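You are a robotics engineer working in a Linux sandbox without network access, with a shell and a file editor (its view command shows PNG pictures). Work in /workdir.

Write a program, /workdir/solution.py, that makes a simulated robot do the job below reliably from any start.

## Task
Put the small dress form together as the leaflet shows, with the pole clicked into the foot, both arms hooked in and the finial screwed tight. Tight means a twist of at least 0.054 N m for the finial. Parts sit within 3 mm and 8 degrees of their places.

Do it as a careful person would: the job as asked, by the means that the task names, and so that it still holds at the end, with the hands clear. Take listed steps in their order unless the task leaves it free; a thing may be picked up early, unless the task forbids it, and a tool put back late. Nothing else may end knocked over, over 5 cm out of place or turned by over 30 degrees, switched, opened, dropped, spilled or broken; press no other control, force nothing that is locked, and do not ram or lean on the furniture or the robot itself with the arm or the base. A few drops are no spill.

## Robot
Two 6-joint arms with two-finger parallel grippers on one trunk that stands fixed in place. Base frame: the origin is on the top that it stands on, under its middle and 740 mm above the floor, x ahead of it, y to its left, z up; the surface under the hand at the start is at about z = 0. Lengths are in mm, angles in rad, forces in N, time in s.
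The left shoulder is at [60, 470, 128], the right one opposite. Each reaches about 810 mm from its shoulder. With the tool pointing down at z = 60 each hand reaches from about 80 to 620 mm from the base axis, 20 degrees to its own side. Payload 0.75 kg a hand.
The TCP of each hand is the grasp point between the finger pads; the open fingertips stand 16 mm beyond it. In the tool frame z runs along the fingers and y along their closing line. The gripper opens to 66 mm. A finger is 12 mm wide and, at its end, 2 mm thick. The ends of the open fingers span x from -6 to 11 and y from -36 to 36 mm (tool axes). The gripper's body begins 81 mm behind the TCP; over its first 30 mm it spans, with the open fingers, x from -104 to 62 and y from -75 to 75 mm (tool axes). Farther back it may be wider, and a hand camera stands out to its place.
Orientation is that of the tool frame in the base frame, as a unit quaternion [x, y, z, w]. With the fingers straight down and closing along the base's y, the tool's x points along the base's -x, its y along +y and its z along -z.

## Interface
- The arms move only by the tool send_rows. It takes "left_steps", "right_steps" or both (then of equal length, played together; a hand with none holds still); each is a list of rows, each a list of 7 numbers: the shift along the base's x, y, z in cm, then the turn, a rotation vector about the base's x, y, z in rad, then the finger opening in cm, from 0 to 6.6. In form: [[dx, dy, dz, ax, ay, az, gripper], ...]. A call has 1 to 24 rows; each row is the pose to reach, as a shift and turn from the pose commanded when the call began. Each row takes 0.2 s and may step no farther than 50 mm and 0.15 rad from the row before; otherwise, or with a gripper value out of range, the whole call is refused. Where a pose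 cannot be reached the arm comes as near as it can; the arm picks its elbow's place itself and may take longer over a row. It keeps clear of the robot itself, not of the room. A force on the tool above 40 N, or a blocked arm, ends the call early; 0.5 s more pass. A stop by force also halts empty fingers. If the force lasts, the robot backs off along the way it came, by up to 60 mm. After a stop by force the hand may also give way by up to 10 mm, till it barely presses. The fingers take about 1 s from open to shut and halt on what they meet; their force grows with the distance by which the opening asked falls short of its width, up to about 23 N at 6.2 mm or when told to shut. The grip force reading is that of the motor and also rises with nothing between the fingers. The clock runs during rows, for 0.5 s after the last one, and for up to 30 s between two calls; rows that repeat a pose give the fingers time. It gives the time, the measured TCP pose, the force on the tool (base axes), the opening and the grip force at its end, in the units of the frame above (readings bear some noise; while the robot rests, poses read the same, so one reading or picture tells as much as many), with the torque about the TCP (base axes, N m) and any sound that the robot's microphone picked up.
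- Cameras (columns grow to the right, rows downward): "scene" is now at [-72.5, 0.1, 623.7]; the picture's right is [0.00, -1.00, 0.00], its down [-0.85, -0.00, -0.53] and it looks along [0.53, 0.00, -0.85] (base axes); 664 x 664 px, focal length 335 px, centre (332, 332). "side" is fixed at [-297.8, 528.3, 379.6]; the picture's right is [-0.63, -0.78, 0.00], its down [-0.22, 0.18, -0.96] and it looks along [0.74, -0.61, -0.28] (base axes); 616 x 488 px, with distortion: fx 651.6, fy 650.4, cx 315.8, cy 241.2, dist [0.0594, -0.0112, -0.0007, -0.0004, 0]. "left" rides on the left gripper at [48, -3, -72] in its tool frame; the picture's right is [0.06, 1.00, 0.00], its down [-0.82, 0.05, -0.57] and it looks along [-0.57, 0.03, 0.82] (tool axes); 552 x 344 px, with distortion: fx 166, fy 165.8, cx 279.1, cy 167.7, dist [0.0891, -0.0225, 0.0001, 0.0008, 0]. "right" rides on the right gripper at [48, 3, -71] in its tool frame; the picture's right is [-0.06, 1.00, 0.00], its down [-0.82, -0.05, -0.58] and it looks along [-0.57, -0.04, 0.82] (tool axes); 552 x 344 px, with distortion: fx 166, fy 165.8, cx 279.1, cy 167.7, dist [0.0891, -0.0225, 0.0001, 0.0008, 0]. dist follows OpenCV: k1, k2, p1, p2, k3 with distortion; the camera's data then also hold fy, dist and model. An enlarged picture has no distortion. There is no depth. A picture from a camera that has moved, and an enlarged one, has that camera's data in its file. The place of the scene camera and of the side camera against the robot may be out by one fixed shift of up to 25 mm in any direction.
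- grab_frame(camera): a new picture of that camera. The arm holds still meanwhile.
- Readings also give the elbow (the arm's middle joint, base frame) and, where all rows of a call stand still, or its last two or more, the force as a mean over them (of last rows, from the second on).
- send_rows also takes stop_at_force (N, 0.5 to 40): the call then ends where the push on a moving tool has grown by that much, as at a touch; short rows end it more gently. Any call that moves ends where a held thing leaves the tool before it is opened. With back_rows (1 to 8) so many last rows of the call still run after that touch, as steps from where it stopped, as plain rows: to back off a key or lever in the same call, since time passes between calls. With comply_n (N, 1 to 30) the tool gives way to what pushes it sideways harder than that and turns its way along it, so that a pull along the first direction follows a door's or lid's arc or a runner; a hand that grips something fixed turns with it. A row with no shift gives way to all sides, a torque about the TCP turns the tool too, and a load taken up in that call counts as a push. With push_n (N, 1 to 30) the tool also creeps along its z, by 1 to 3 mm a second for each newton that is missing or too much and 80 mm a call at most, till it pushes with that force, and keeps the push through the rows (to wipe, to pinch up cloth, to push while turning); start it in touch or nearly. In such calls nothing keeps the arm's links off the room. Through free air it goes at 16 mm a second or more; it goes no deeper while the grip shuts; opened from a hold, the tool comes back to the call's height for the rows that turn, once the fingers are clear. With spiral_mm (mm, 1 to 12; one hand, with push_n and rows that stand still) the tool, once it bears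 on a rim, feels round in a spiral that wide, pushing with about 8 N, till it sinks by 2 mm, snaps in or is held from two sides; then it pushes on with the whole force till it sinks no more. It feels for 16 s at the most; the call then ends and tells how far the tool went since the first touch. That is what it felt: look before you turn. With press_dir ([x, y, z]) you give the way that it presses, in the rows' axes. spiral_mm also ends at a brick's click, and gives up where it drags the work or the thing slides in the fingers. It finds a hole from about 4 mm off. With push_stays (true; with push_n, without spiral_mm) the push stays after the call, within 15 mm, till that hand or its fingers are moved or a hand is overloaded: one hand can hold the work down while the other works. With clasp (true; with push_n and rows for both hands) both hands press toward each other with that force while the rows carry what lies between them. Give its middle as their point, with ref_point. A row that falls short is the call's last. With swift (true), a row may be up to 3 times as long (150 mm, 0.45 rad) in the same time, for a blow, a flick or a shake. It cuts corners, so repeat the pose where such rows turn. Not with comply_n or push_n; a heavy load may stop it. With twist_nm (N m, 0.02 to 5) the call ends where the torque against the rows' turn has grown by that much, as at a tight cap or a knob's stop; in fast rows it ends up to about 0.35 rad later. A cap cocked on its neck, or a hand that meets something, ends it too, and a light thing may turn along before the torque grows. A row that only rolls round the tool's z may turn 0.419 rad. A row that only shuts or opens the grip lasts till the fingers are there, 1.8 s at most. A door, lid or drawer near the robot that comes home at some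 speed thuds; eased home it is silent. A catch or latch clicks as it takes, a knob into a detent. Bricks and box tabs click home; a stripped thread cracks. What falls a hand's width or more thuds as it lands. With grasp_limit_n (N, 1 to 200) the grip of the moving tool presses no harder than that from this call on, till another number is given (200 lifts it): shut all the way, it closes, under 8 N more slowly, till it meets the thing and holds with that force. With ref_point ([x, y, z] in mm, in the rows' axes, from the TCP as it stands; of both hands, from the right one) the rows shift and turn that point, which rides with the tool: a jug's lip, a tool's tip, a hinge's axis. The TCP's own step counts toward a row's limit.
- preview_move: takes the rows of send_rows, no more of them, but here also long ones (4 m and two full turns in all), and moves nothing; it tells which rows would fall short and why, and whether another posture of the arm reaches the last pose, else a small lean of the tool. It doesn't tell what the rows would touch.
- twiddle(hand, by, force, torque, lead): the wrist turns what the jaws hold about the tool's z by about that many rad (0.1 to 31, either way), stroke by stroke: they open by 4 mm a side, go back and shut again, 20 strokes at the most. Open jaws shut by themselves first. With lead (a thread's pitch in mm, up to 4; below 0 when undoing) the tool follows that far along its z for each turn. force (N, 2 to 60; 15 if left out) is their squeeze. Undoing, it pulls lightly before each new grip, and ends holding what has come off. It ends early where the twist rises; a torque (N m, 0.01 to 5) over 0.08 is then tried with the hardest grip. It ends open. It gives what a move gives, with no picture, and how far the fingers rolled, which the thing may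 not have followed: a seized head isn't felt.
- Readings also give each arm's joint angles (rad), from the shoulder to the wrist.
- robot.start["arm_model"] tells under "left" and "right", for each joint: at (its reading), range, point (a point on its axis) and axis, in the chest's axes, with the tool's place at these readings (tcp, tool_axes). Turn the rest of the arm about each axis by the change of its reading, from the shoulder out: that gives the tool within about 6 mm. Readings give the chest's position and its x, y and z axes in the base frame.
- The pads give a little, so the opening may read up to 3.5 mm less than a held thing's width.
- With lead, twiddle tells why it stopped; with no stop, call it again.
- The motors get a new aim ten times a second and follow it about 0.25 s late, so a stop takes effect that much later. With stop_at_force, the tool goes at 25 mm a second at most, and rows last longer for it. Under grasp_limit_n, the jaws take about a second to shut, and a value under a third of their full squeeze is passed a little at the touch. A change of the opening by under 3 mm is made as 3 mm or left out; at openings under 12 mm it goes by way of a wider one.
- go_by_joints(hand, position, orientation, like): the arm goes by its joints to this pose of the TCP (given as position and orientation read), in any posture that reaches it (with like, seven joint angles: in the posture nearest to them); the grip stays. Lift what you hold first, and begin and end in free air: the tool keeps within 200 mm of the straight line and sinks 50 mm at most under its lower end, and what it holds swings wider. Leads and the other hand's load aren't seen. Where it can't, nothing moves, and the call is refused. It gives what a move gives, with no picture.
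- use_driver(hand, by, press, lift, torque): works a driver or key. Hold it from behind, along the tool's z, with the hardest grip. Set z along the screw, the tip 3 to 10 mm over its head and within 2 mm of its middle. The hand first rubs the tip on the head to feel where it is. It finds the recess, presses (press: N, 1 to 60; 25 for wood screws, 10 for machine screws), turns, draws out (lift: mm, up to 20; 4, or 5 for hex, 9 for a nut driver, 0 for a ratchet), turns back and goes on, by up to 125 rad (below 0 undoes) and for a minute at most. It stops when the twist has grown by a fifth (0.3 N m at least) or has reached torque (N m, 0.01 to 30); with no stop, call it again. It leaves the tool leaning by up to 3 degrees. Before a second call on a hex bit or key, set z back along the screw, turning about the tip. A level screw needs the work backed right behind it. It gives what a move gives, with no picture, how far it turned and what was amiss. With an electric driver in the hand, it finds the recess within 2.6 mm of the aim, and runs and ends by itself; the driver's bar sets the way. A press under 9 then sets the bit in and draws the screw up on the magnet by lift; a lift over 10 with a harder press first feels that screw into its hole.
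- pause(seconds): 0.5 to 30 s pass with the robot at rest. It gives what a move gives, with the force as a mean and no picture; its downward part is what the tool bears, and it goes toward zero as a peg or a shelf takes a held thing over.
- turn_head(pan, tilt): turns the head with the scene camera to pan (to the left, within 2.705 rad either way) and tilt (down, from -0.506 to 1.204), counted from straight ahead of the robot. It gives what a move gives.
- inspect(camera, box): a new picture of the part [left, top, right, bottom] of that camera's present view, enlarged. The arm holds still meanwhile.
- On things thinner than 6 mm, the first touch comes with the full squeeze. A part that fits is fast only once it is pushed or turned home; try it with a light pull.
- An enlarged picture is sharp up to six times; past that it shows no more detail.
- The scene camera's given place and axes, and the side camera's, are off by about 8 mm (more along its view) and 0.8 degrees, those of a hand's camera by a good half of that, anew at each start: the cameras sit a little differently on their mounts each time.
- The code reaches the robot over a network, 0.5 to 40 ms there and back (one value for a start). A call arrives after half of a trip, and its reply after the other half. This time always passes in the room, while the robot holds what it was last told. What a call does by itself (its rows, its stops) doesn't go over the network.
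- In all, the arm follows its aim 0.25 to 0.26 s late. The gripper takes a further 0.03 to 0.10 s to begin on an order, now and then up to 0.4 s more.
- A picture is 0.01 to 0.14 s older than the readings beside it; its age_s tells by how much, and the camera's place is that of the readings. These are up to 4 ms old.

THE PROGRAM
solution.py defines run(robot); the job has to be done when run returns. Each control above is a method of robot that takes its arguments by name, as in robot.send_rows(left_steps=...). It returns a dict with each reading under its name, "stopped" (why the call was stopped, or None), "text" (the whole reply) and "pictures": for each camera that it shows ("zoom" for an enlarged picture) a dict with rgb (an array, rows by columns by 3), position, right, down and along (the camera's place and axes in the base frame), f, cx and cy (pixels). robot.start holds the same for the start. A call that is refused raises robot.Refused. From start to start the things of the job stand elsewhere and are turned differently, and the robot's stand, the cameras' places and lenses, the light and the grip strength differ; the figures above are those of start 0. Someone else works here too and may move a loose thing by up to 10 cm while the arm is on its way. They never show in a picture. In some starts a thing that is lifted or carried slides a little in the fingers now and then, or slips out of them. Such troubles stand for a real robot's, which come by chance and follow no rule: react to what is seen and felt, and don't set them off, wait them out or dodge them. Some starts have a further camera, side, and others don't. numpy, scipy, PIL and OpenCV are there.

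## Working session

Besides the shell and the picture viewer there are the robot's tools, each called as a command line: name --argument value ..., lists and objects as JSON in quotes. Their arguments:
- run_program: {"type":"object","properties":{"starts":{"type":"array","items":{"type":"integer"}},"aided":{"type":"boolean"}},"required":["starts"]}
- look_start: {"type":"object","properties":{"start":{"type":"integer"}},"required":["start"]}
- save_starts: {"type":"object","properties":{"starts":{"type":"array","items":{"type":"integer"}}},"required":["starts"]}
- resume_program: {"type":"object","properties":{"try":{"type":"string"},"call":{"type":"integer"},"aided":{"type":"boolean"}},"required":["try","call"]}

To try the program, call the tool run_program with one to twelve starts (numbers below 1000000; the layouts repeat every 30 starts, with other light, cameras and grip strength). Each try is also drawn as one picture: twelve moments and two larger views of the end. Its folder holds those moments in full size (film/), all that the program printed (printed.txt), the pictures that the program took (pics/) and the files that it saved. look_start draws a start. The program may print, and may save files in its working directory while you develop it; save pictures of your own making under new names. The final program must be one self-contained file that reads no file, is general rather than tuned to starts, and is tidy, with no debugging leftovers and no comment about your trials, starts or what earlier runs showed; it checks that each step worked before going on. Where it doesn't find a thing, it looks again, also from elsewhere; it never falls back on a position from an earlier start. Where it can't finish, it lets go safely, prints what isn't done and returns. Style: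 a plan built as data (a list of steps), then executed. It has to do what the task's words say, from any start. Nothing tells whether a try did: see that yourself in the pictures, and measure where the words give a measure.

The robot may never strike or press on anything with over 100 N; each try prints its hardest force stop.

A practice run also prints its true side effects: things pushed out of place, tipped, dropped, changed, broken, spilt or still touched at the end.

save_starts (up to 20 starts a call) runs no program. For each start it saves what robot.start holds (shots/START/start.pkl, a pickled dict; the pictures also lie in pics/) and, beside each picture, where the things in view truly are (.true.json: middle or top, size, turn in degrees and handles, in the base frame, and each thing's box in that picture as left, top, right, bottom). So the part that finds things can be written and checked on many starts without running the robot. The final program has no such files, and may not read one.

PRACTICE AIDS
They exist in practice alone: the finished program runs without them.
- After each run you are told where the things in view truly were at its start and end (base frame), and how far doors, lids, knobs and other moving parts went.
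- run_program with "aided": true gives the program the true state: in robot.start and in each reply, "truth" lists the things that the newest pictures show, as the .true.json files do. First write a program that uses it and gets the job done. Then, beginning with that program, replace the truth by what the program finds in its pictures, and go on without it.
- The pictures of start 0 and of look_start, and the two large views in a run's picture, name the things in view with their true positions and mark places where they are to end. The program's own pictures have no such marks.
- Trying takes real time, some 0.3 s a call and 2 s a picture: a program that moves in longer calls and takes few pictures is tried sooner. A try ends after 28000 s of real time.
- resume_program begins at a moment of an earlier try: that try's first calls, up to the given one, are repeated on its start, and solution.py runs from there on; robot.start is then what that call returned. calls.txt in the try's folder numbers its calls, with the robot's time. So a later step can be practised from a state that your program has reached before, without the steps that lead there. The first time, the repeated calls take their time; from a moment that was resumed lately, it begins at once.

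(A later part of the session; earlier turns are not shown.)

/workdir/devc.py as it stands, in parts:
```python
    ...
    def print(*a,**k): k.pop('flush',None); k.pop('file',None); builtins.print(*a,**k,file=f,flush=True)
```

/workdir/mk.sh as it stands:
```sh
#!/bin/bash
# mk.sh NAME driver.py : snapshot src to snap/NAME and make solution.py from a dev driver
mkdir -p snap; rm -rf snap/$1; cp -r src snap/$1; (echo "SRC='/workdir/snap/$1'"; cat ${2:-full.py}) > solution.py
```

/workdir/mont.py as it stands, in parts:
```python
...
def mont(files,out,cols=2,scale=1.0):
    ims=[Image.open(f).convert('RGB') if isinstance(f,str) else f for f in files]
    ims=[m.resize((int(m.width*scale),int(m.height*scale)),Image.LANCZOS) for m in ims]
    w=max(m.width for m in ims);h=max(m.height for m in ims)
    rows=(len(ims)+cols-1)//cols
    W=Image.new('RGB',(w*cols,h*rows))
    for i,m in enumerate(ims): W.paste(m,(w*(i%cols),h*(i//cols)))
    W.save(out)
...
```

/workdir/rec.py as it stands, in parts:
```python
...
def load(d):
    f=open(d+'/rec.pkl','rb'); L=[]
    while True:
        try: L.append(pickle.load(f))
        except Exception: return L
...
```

```bash
cd /workdir; cat runs/040_start272/pics/$(ls runs/040_start272/pics | sort -n | tail -2 | head -1); cat > t_sc.py <<'E'
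# montage of enlarged scene pictures of a run without a recording.  t_sc.py RUN_startS a b every
import sys,glob,json,os,numpy as np; from PIL import Image,ImageDraw; from mont import mont
d='runs/'+sys.argv[1]; a,b,ev=map(int,sys.argv[2:5]); allc=len(sys.argv)>5; ims=[]
for f in sorted(glob.glob(d+'/pics/*_zoom.png'),key=lambda f:int(os.path.basename(f).split('_')[0])):
    n=int(os.path.basename(f).split('_')[0]); j=json.load(open(f[:-3]+'json'))
    if a<=n<=b and (allc or j['position'][2]>560): ims.append((n,f))
print([n for n,_ in ims]); out=[]
for n,f in ims[::ev]:
    im=Image.open(f).convert('RGB'); im.thumbnail((400,400)); bg=Image.new('RGB',(400,400)); bg.paste(im); ImageDraw.Draw(bg).text((4,385),str(n),fill=(255,255,0)); out.append(bg)
mont(out[:16],'m1.png',4,1)
E
python3 t_sc.py 040_start272 700 2000 2; awk '{print $1,$2,$4}' runs/040_start272/calls.txt | awk '$3!="send_rows"{printf "%s@%s ",$1,$2}' | tail -c 700
```

```text
{"position": [-71.3, -0.1, 624.8], "right": [-0.0015, -1.0, 0.0], "down": [-0.8421, 0.0013, -0.5393], "along": [0.5393, -0.0008, -0.8421], "f": 1319.6, "cx": 223.1, "cy": 607.6, "age_s": 0.042}[713, 718, 723, 724, 725, 730, 740, 746, 751, 763, 768, 774, 775, 779, 792, 799, 803, 810, 818, 823, 830, 835, 850, 919, 971, 1054, 1127, 1129, 1130, 1131]
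6.4 678@927.0 679@927.0 680@927.0 683@934.3 684@934.3 689@939.0 693@943.6 694@943.6 699@961.3 700@961.4 701@961.4 704@963.2 705@963.2 706@963.2 716@970.2 717@970.2 718@970.2 721@973.9 722@973.9 723@973.9 727@987.0 728@987.5 729@987.5 731@992.9 732@992.9 739@999.2 744@1004.1 745@1004.1 751@1023.5 752@1023.5 753@1023.5 755@1025.0 756@1025.0 757@1025.0 762@1028.0 763@1028.0 764@1028.0 770@1032.2 771@1032.2 772@1032.2 775@1035.9 776@1036.0 777@1036.0 782@1049.7 783@1050.2 786@1056.5 787@1056.5 795@1063.4 801@1070.6 802@1070.7 804@1075.0 868@1207.7 869@1207.8 871@1212.1 918@1333.5 919@1333.5 921@1337.9 999@1453.9 1000@1453.9 1002@1458.5 1072@1553.5 1073@1553.9 1074@1554.0 1075@1554.0 1076@1554.1 
```

View /workdir/m1.png

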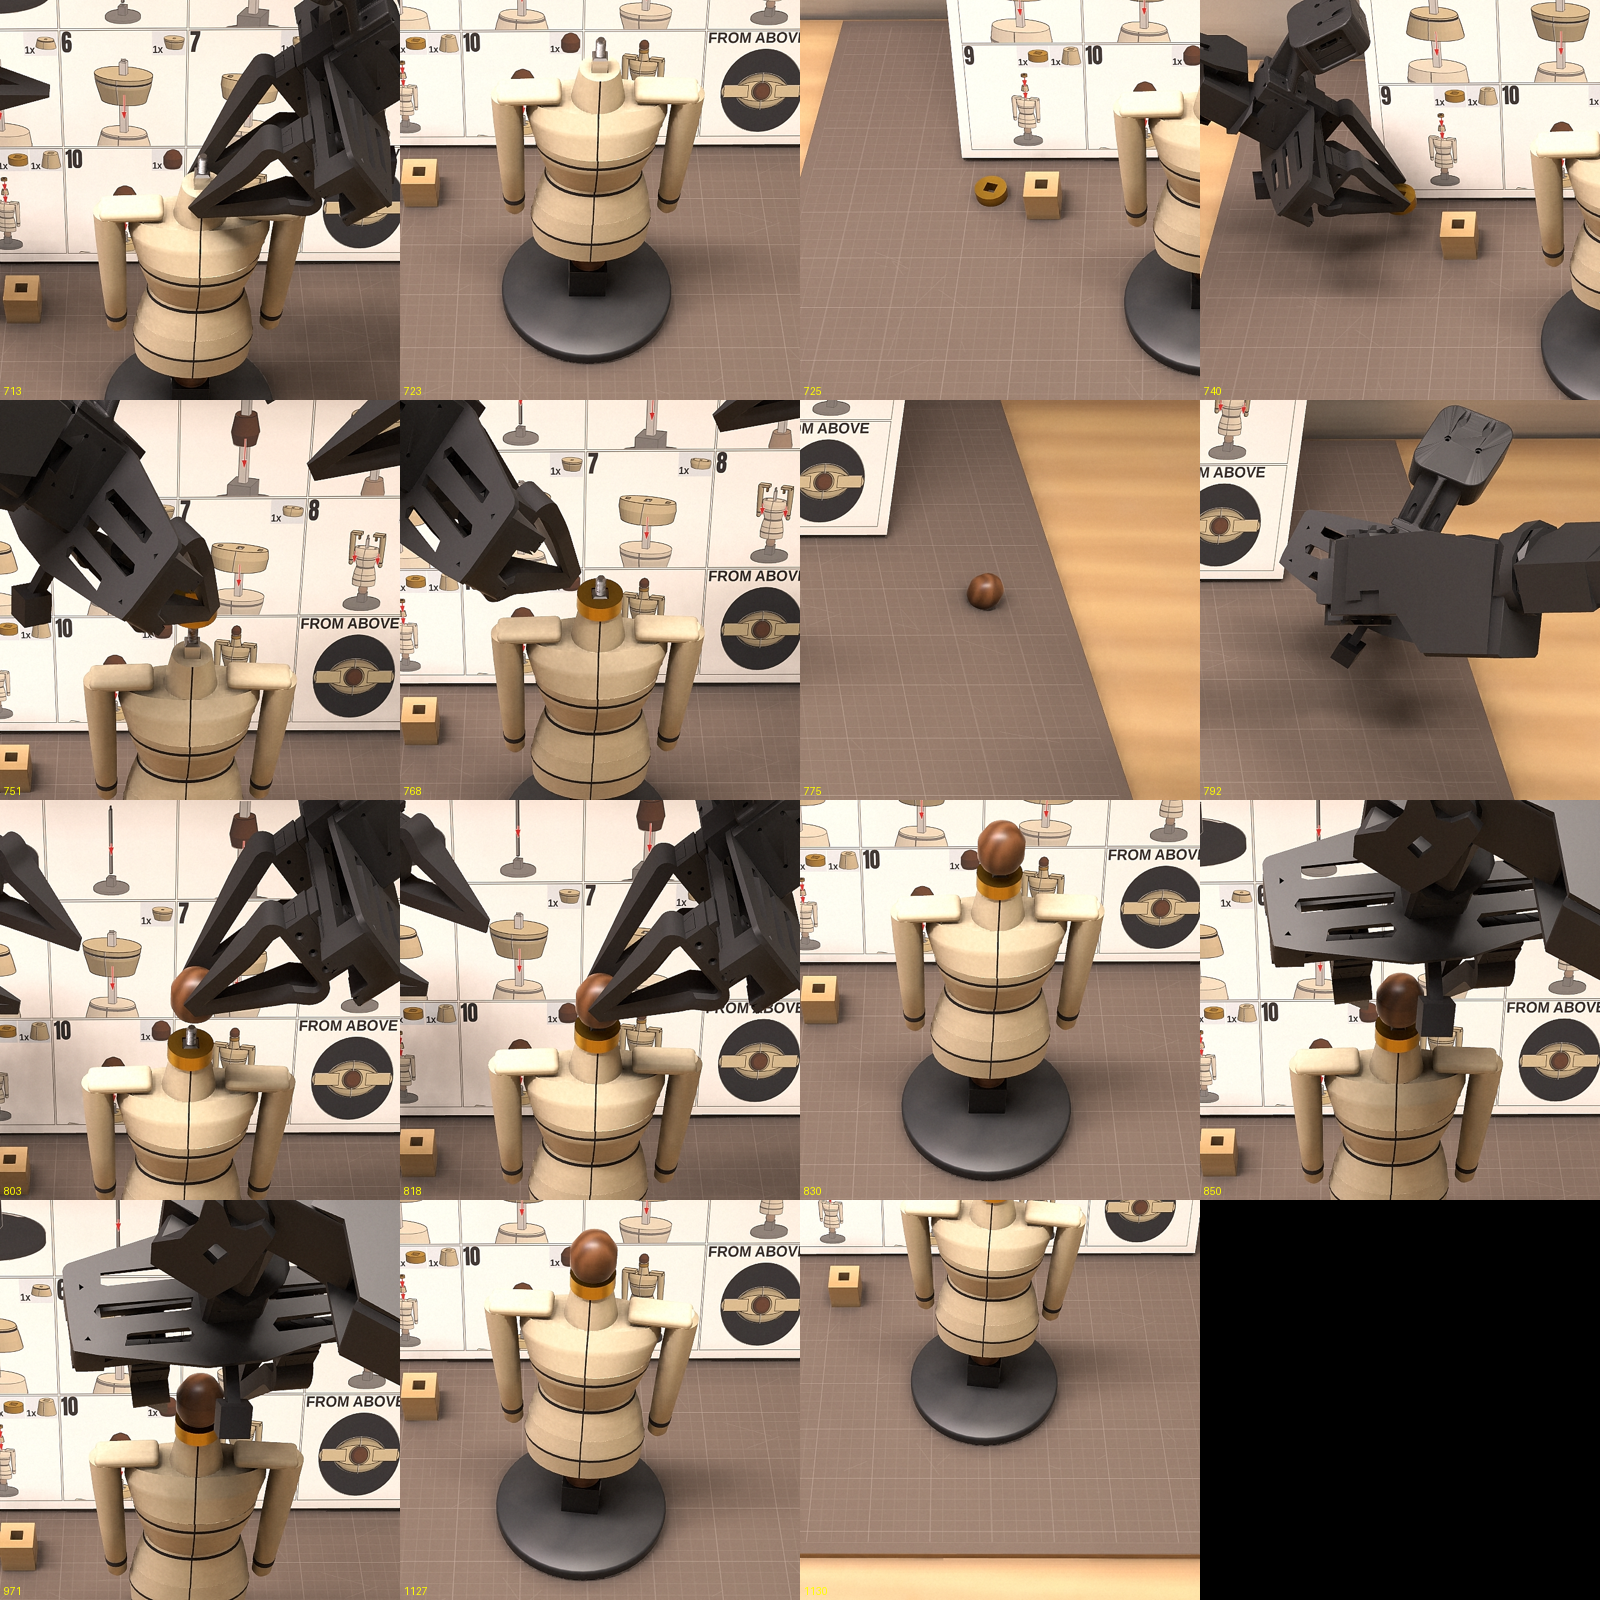

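```bash
cd /workdir; ./mk.sh 041
```

```text
(no output)
```

run_program --starts '[272,267,295]' --aided true

```text
start 272: the program ran to its end; ended at 1594 s after 1115 calls; force stops 0; side effects: none; picture: runs/041_start272/film.png
truly, at the start (base frame, mm): wooden stem middle [260.0, -171.0, 24.0], turned 175.0 degrees; hip block middle [316.0, 217.0, 28.0], turned -172.0 degrees; waist block middle [460.0, -206.0, 23.0], turned 63.0 degrees; chest block middle [399.0, -341.0, 26.0], turned 87.0 degrees; shoulder block middle [426.0, 246.0, 23.0], turned -131.0 degrees; neck block middle [118.0, -9.0, 11.0], turned 126.0 degrees; neck plate middle [499.0, 141.0, 14.0], turned 164.0 degrees; padded arm middle [280.0, -42.0, 17.0], turned 0.0 degrees; padded arm middle [466.0, -38.0, 17.0], turned -180.0 degrees; square pole middle [485.0, 95.0, 123.0], turned -90.0 degrees; finial middle [468.0, -319.0, 22.0], turned -131.0 degrees; dress form foot middle [380.0, -40.0, 32.0], turned -90.0 degrees; brown project board middle [470.0, -40.0, 19.0], turned -90.0 degrees; leaflet middle [634.0, -40.0, 142.0], turned -90.0 degrees
truly, at the end (base frame, mm): wooden stem middle [380.0, -39.0, 69.0], turned -94.0 degrees; hip block middle [381.0, -40.0, 103.0], turned 86.0 degrees; waist block middle [381.0, -40.0, 136.0], turned 86.0 degrees; chest block middle [381.0, -40.0, 166.0], turned 86.0 degrees; shoulder block middle [381.0, -40.0, 197.0], turned 86.0 degrees; neck block middle [380.0, -40.0, 221.0], turned 86.0 degrees; neck plate middle [380.0, -40.0, 237.0], turned 176.0 degrees; padded arm middle [384.0, 1.0, 163.0], turned 86.0 degrees; padded arm middle [378.0, -81.0, 163.0], turned -94.0 degrees; square pole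 middle [381.0, -40.0, 138.0], turned 176.0 degrees; finial middle [381.0, -40.0, 255.0], turned -110.0 degrees
DONE

start 267: the program ran to its end; ended at 1569 s after 1052 calls; force stops 0; side effects: none; picture: runs/041_start267/film.png
truly, at the start (base frame, mm): wooden stem middle [120.0, -115.0, 24.0], turned -90.0 degrees; hip block middle [180.0, 286.0, 28.0], turned -64.0 degrees; waist block middle [309.0, -159.0, 23.0], turned 71.0 degrees; chest block middle [212.0, -293.0, 26.0], turned -179.0 degrees; shoulder block middle [314.0, 229.0, 23.0], turned -166.0 degrees; neck block middle [87.0, 167.0, 20.0], turned -172.0 degrees; neck plate middle [214.0, 131.0, 14.0], turned 37.0 degrees; padded arm middle [130.0, 8.0, 17.0], turned 0.0 degrees; padded arm middle [316.0, 12.0, 17.0], turned -180.0 degrees; square pole middle [339.0, 145.0, 123.0], turned -90.0 degrees; finial middle [168.0, -170.0, 22.0], turned -142.0 degrees; leaflet middle [484.0, 10.0, 142.0], turned -90.0 degrees; brown project board middle [320.0, 10.0, 19.0], turned -90.0 degrees; dress form foot middle [230.0, 10.0, 32.0], turned -90.0 degrees
truly, at the end (base frame, mm): wooden stem middle [231.0, 9.0, 69.0], turned 0.0 degrees; hip block middle [231.0, 9.0, 103.0], turned 90.0 degrees; waist block middle [231.0, 9.0, 136.0], turned 90.0 degrees; chest block middle [230.0, 9.0, 166.0], turned 90.0 degrees; shoulder block middle [231.0, 9.0, 197.0], turned 91.0 degrees; neck block middle [231.0, 9.0, 221.0], turned -88.0 degrees; neck plate middle [231.0, 9.0, 237.0], turned -91.0 degrees; padded arm middle [230.0, 50.0, 163.0], turned 91.0 degrees; padded arm middle [231.0, -32.0, 163.0], turned -89.0 degrees; square pole middle [231.0, 9.0, 138.0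], turned 179.0 degrees; finial middle [231.0, 9.0, 255.0], turned -55.0 degrees
DONE

start 295: the program ran to its end; ended at 1533 s after 1000 calls; force stops 0; side effects: none; picture: runs/041_start295/film.png
truly, at the start (base frame, mm): wooden stem middle [136.0, -132.0, 24.0], turned 77.0 degrees; hip block middle [180.0, 219.0, 28.0], turned 124.0 degrees; waist block middle [410.0, -261.0, 23.0], turned -21.0 degrees; chest block middle [233.0, -304.0, 26.0], turned 175.0 degrees; shoulder block middle [293.0, 214.0, 23.0], turned 144.0 degrees; neck block middle [51.0, 152.0, 17.0], turned -63.0 degrees; neck plate middle [248.0, 125.0, 14.0], turned -54.0 degrees; padded arm middle [130.0, 8.0, 17.0], turned 0.0 degrees; padded arm middle [316.0, 12.0, 17.0], turned -180.0 degrees; square pole middle [335.0, 145.0, 123.0], turned -90.0 degrees; finial middle [294.0, -244.0, 22.0], turned 1.0 degrees; leaflet middle [484.0, 10.0, 142.0], turned -90.0 degrees; brown project board middle [320.0, 10.0, 19.0], turned -90.0 degrees; dress form foot middle [230.0, 10.0, 32.0], turned -90.0 degrees
truly, at the end (base frame, mm): wooden stem middle [230.0, 9.0, 69.0], turned -179.0 degrees; hip block middle [230.0, 9.0, 103.0], turned -89.0 degrees; waist block middle [230.0, 10.0, 136.0], turned 90.0 degrees; chest block middle [230.0, 10.0, 166.0], turned -89.0 degrees; shoulder block middle [230.0, 10.0, 197.0], turned 90.0 degrees; neck block middle [230.0, 9.0, 221.0], turned -90.0 degrees; neck plate middle [230.0, 10.0, 237.0], turned 0.0 degrees; padded arm middle [230.0, 51.0, 163.0], turned 90.0 degrees; padded arm middle [230.0, -31.0, 163.0], turned -90.0 degrees; square pole middle [230.0, 10.0, 138.0], turned 180.0 degrees;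 finial middle [230.0, 10.0, 255.0], turned 103.0 degrees
DONE
```

```bash
cd /workdir && cp good_038.py solution.py && cmp final.py solution.py && wc -l solution.py && grep -n "def tighten" -A 110 src/m_build.py
```

```text
2614 solution.py
236:    def tighten(self, key):
237-        """Screws the finial down in strokes about its axis, with a light grip that slips when it is home.
238-
239-        The twist is what the torque reads more in a firm stroke than in one with open fingers.
240-        """
241-        self.review()
242-        finial = self.parts[key]
243-        arm = min(self.arms, key=lambda arm: norm(apply(arm.base(), arm.shoulder) - finial.centre()))
244-        outward = finial.centre() - apply(arm.base(), arm.shoulder)
245-        azimuths = np.arctan2(outward[1], outward[0]) + np.linspace(45, -45, 19) * DEG
246-        grips = np.array([aimed(13 * EZ, azimuth, 30 * DEG) @ pose((-3.5, 0, -9)) for azimuth in azimuths])
247-        finial.place = pose(finial.place[:3, 3])
248-        self.reach_for(arm, finial, grips[0], 27)
249-        squeezes = [13, 13, 13, 16, 19, 23]
250-        for _ in range(8):
251-            ends = []
252-            for run in (grips, grips[::-1]):
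253-                self.rig.drive(arm, arm.readings_for(pose(finial.place[:3, 3]) @ run))
254-                ends.append(self.spot(arm, finial, run is grips)[:3, 3])
255-            tools = np.array([pose(centre) for centre in np.linspace(ends[1], ends[0], len(grips))]) @ grips
256-            left = finial.place[2, 3] - self.level(key) - THREAD_END
257-            log("finial left", left)  # DEV
258-            strokes = int(np.clip(4 * left / THREAD_PITCH + 3, 3, 9))
259-            for _ in range(strokes):
260-                self.stroke(arm, tools, 7)
261-            finial.place = shifted(finial.place, -min(left, strokes * THREAD_PITCH / 4) * EZ)
262-            if left < 2:
263-                twist = np.mean([self.stroke(arm, tools[:9], squeezes[0], 8) - self.stroke(arm, tools[:9], 0, 8)
264-                                 for _ in range(2)])
265-                log("twist", squeezes[0], twist)  # DEV
266-                squeezes = squeezes[1:] or squeezes
267-                if twist > TIGHT:
268-                    return self.let_go(arm)
269-        raise Trouble("the finial does not get tight")
270-
271-    def inspect(self):
272-        """With the hands clear, looks whether all parts are still on the form; a padded arm can be put back."""
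273-        self.review()
274-        for part in self.bench.strays([part for part in self.bench.form() if part.name == "padded arm"]):
275-            part.lose()
276-        for key, part in self.parts.items():
277-            if not part.fitted:
278-                self.fit(key)
279-                self.review()
280-        strays = self.bench.strays(self.bench.form(), 0.35)
281-        if strays:
282-            raise Trouble("not seen in place: " + ", ".join(part.name for part in strays))
283-
284-    def stand_down(self):
285-        """Lays down what the hands hold and takes them out of the way."""
286-        for arm in self.arms:
287-            if arm.load:
288-                self.set_aside(arm)
289-        self.park(*self.arms)
```

```bash
cd /workdir && ls runs/041_start272 | head -30; cat lg.sh; grep -n -i "twist\|stroke" runs/041_start272/log.txt | tail -60
```

```text
calls.txt
film
film.png
fit001.jpg
fit002.jpg
fit003.jpg
fit004.jpg
fit005.jpg
fit006.jpg
fit007.jpg
fit008.jpg
fit009.jpg
fit010.jpg
fit011.jpg
fit012.jpg
fit013.jpg
fit014.jpg
fit015.jpg
fit016.jpg
fit017.jpg
fit018.jpg
fit019.jpg
fit020.jpg
fit021.jpg
fit022.jpg
fit023.jpg
fit024.jpg
fit025.jpg
fit026.jpg
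fit027.jpg
#!/bin/bash
# lg.sh RUN_start from to : the log between two plan steps
sed 's/\[f\([0-9]*\)\]/<\1>/g' $(ls runs/$1/log.txt runs/$1/printed.txt 2>/dev/null | head -1) | awk -v a="===== $2 " -v b="===== $(( ${3:-$2} + 1 )) " 'index($0,b){p=0} index($0,a){p=1} p' | grep -v "^\[('" | cut -c1-${4:-200}
285:twist 13 0.02
289:twist 13 0.11
```

```bash
cd /workdir && sed -n 195,236p src/m_build.py; ./lg.sh 041_start272 17; cat t13.py | head -40
```

```text
            self.review()
            skew = self.bench.skew(shoulder)
            if abs(skew) < 1.5 * DEG:
                return
            axis, yaw = shoulder.place[:3, 3], yaw_of(shoulder.place)
            arm = self.hold(shoulder, shoulder.grips, 8)
            self.rig.settle(arm, upright(axis, -skew) @ pose(-axis) @ arm.tool(), 0.6, 4)
            self.let_go(arm)
            self.bench.swing(shoulder, yaw - skew)

    def click(self, key):
        """Where the pole has not clicked under a hold on its sides, takes it by its stud and pushes it home."""
        pole = self.parts[key]
        if "snap" not in self.rig.heard:
            pole.lose()
            self.review()
            self.look_for(pole)
            if pole.fitted:
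                arm = self.hold(pole, stud_grips(), 200)
                self.push(arm, TOP_PUSHES)
                self.let_go(arm)
            else:
                self.fit(key)
        if "snap" not in self.rig.heard:
            raise Trouble("the pole did not click")

    def stroke(self, arm, tools, squeeze, stops=1):
        """Turns the hand through some poses and back; gives the mean torque that it read at its stops on the way."""
        rig, joints, readings = self.rig, arm.readings_for(tools), []
        rig.settle(arm, tools[0], 1.0, 4)
        if squeeze and not 22 < rig.jaws(arm, 0, grasp_limit_n=squeeze) < 30:
            raise Trouble("the fingers did not get the finial")
        for piece in np.array_split(joints[1:], stops):
            stopped = rig.drive(arm, piece, learn=False)
            readings.append(arm.twist)
            if stopped:
                break
        rig.jaws(arm, opening_for(27))
        rig.drive(arm, joints[travel(joints, arm.joints).argmin()::-1])
        return np.mean(readings)

    def tighten(self, key):
===== 17 screw the finial tight call 823 cpu 123 real 1032
form 0 0.76 [1.1, 0.9, -0.1, 0.1, 0.0, 0.0]
spot finial 0.94 [-0.6, -0.0, -0.8, -0.3, 0.2, -0.0] [-0.1, 0.7, -0.1]
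<97>spot finial 0.96 [0.0, 0.1, 0.0, 0.4, -0.3, 0.0] [0.0, 0.2, 0.2]
<98>spot finial 0.98 [0.1, -0.1, -0.1, 0.1, -0.1, 0.0] [0.3, -0.3, 0.4]
<99>spot finial 0.94 [0.0, 0.2, 0.0, 0.2, -0.1, 0.0] [0.1, 0.5, 0.3]
<100>finial left 5.16
spot finial 1.0 [0.0, -0.1, -0.0, -0.5, 0.0, -0.0] [0.4, -0.5, 0.5]
<101>spot finial 0.98 [0.0, 0.1, 0.0, 0.7, 0.2, -0.0] [0.0, 0.3, 0.2]
<102>finial left 2.9
spot finial 1.0 [-0.2, 0.4, 0.0, -0.6, 0.2, -0.0] [0.1, -0.4, 0.3]
<103>spot finial 0.99 [0.0, 0.1, 0.0, 0.5, -0.2, -0.0] [0.0, 0.2, 0.2]
<104>finial left 0.66
twist 13 0.02
spot finial 1.0 [-0.3, 0.2, -0.4, -0.4, 0.1, 0.0] [0.6, -0.5, -0.0]
<105>spot finial 0.98 [0.1, 0.1, 0.0, 0.3, -0.3, 0.0] [0.3, 0.1, 0.0]
<106>finial left -0.39
twist 13 0.11
STATE p18 call 1108
from rec import *
import sys
np.set_printoptions(precision=1,suppress=True,linewidth=220)
L=load('runs/'+sys.argv[1]); a,b=int(sys.argv[2]),int(sys.argv[3]); names=sys.argv[4:]
for n,(c,k,r) in enumerate(L):
    if a<=n<=b:
        side='left' if 'left_steps' in k else 'right' if 'right_steps' in k else k.get('hand')
        if side:
            st=k.get(side+'_steps')
            print(n,c,side,len(st) if st else '',np.array(st[-1])*[10,10,10,57.3,57.3,57.3,10] if st else '',{x:y for x,y in k.items() if 'steps' not in x and x not in('position','orientation','hand')},'->',np.array(r.get(side+'_position',0)),'F',np.array(r.get(side+'_contact_force',0)),'w',r.get(side+'_gripper_width'),r.get(side+'_finger_force'),r.get('stopped') or '',r.get('heard') or '')
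        else: print(n,c,k.get('camera'))
        for t in r.get('truth',[]):
            if any(x in t['name'] for x in names): print('       ',t['name'],t['centre'],t['tilt'],t['yaw'])
```

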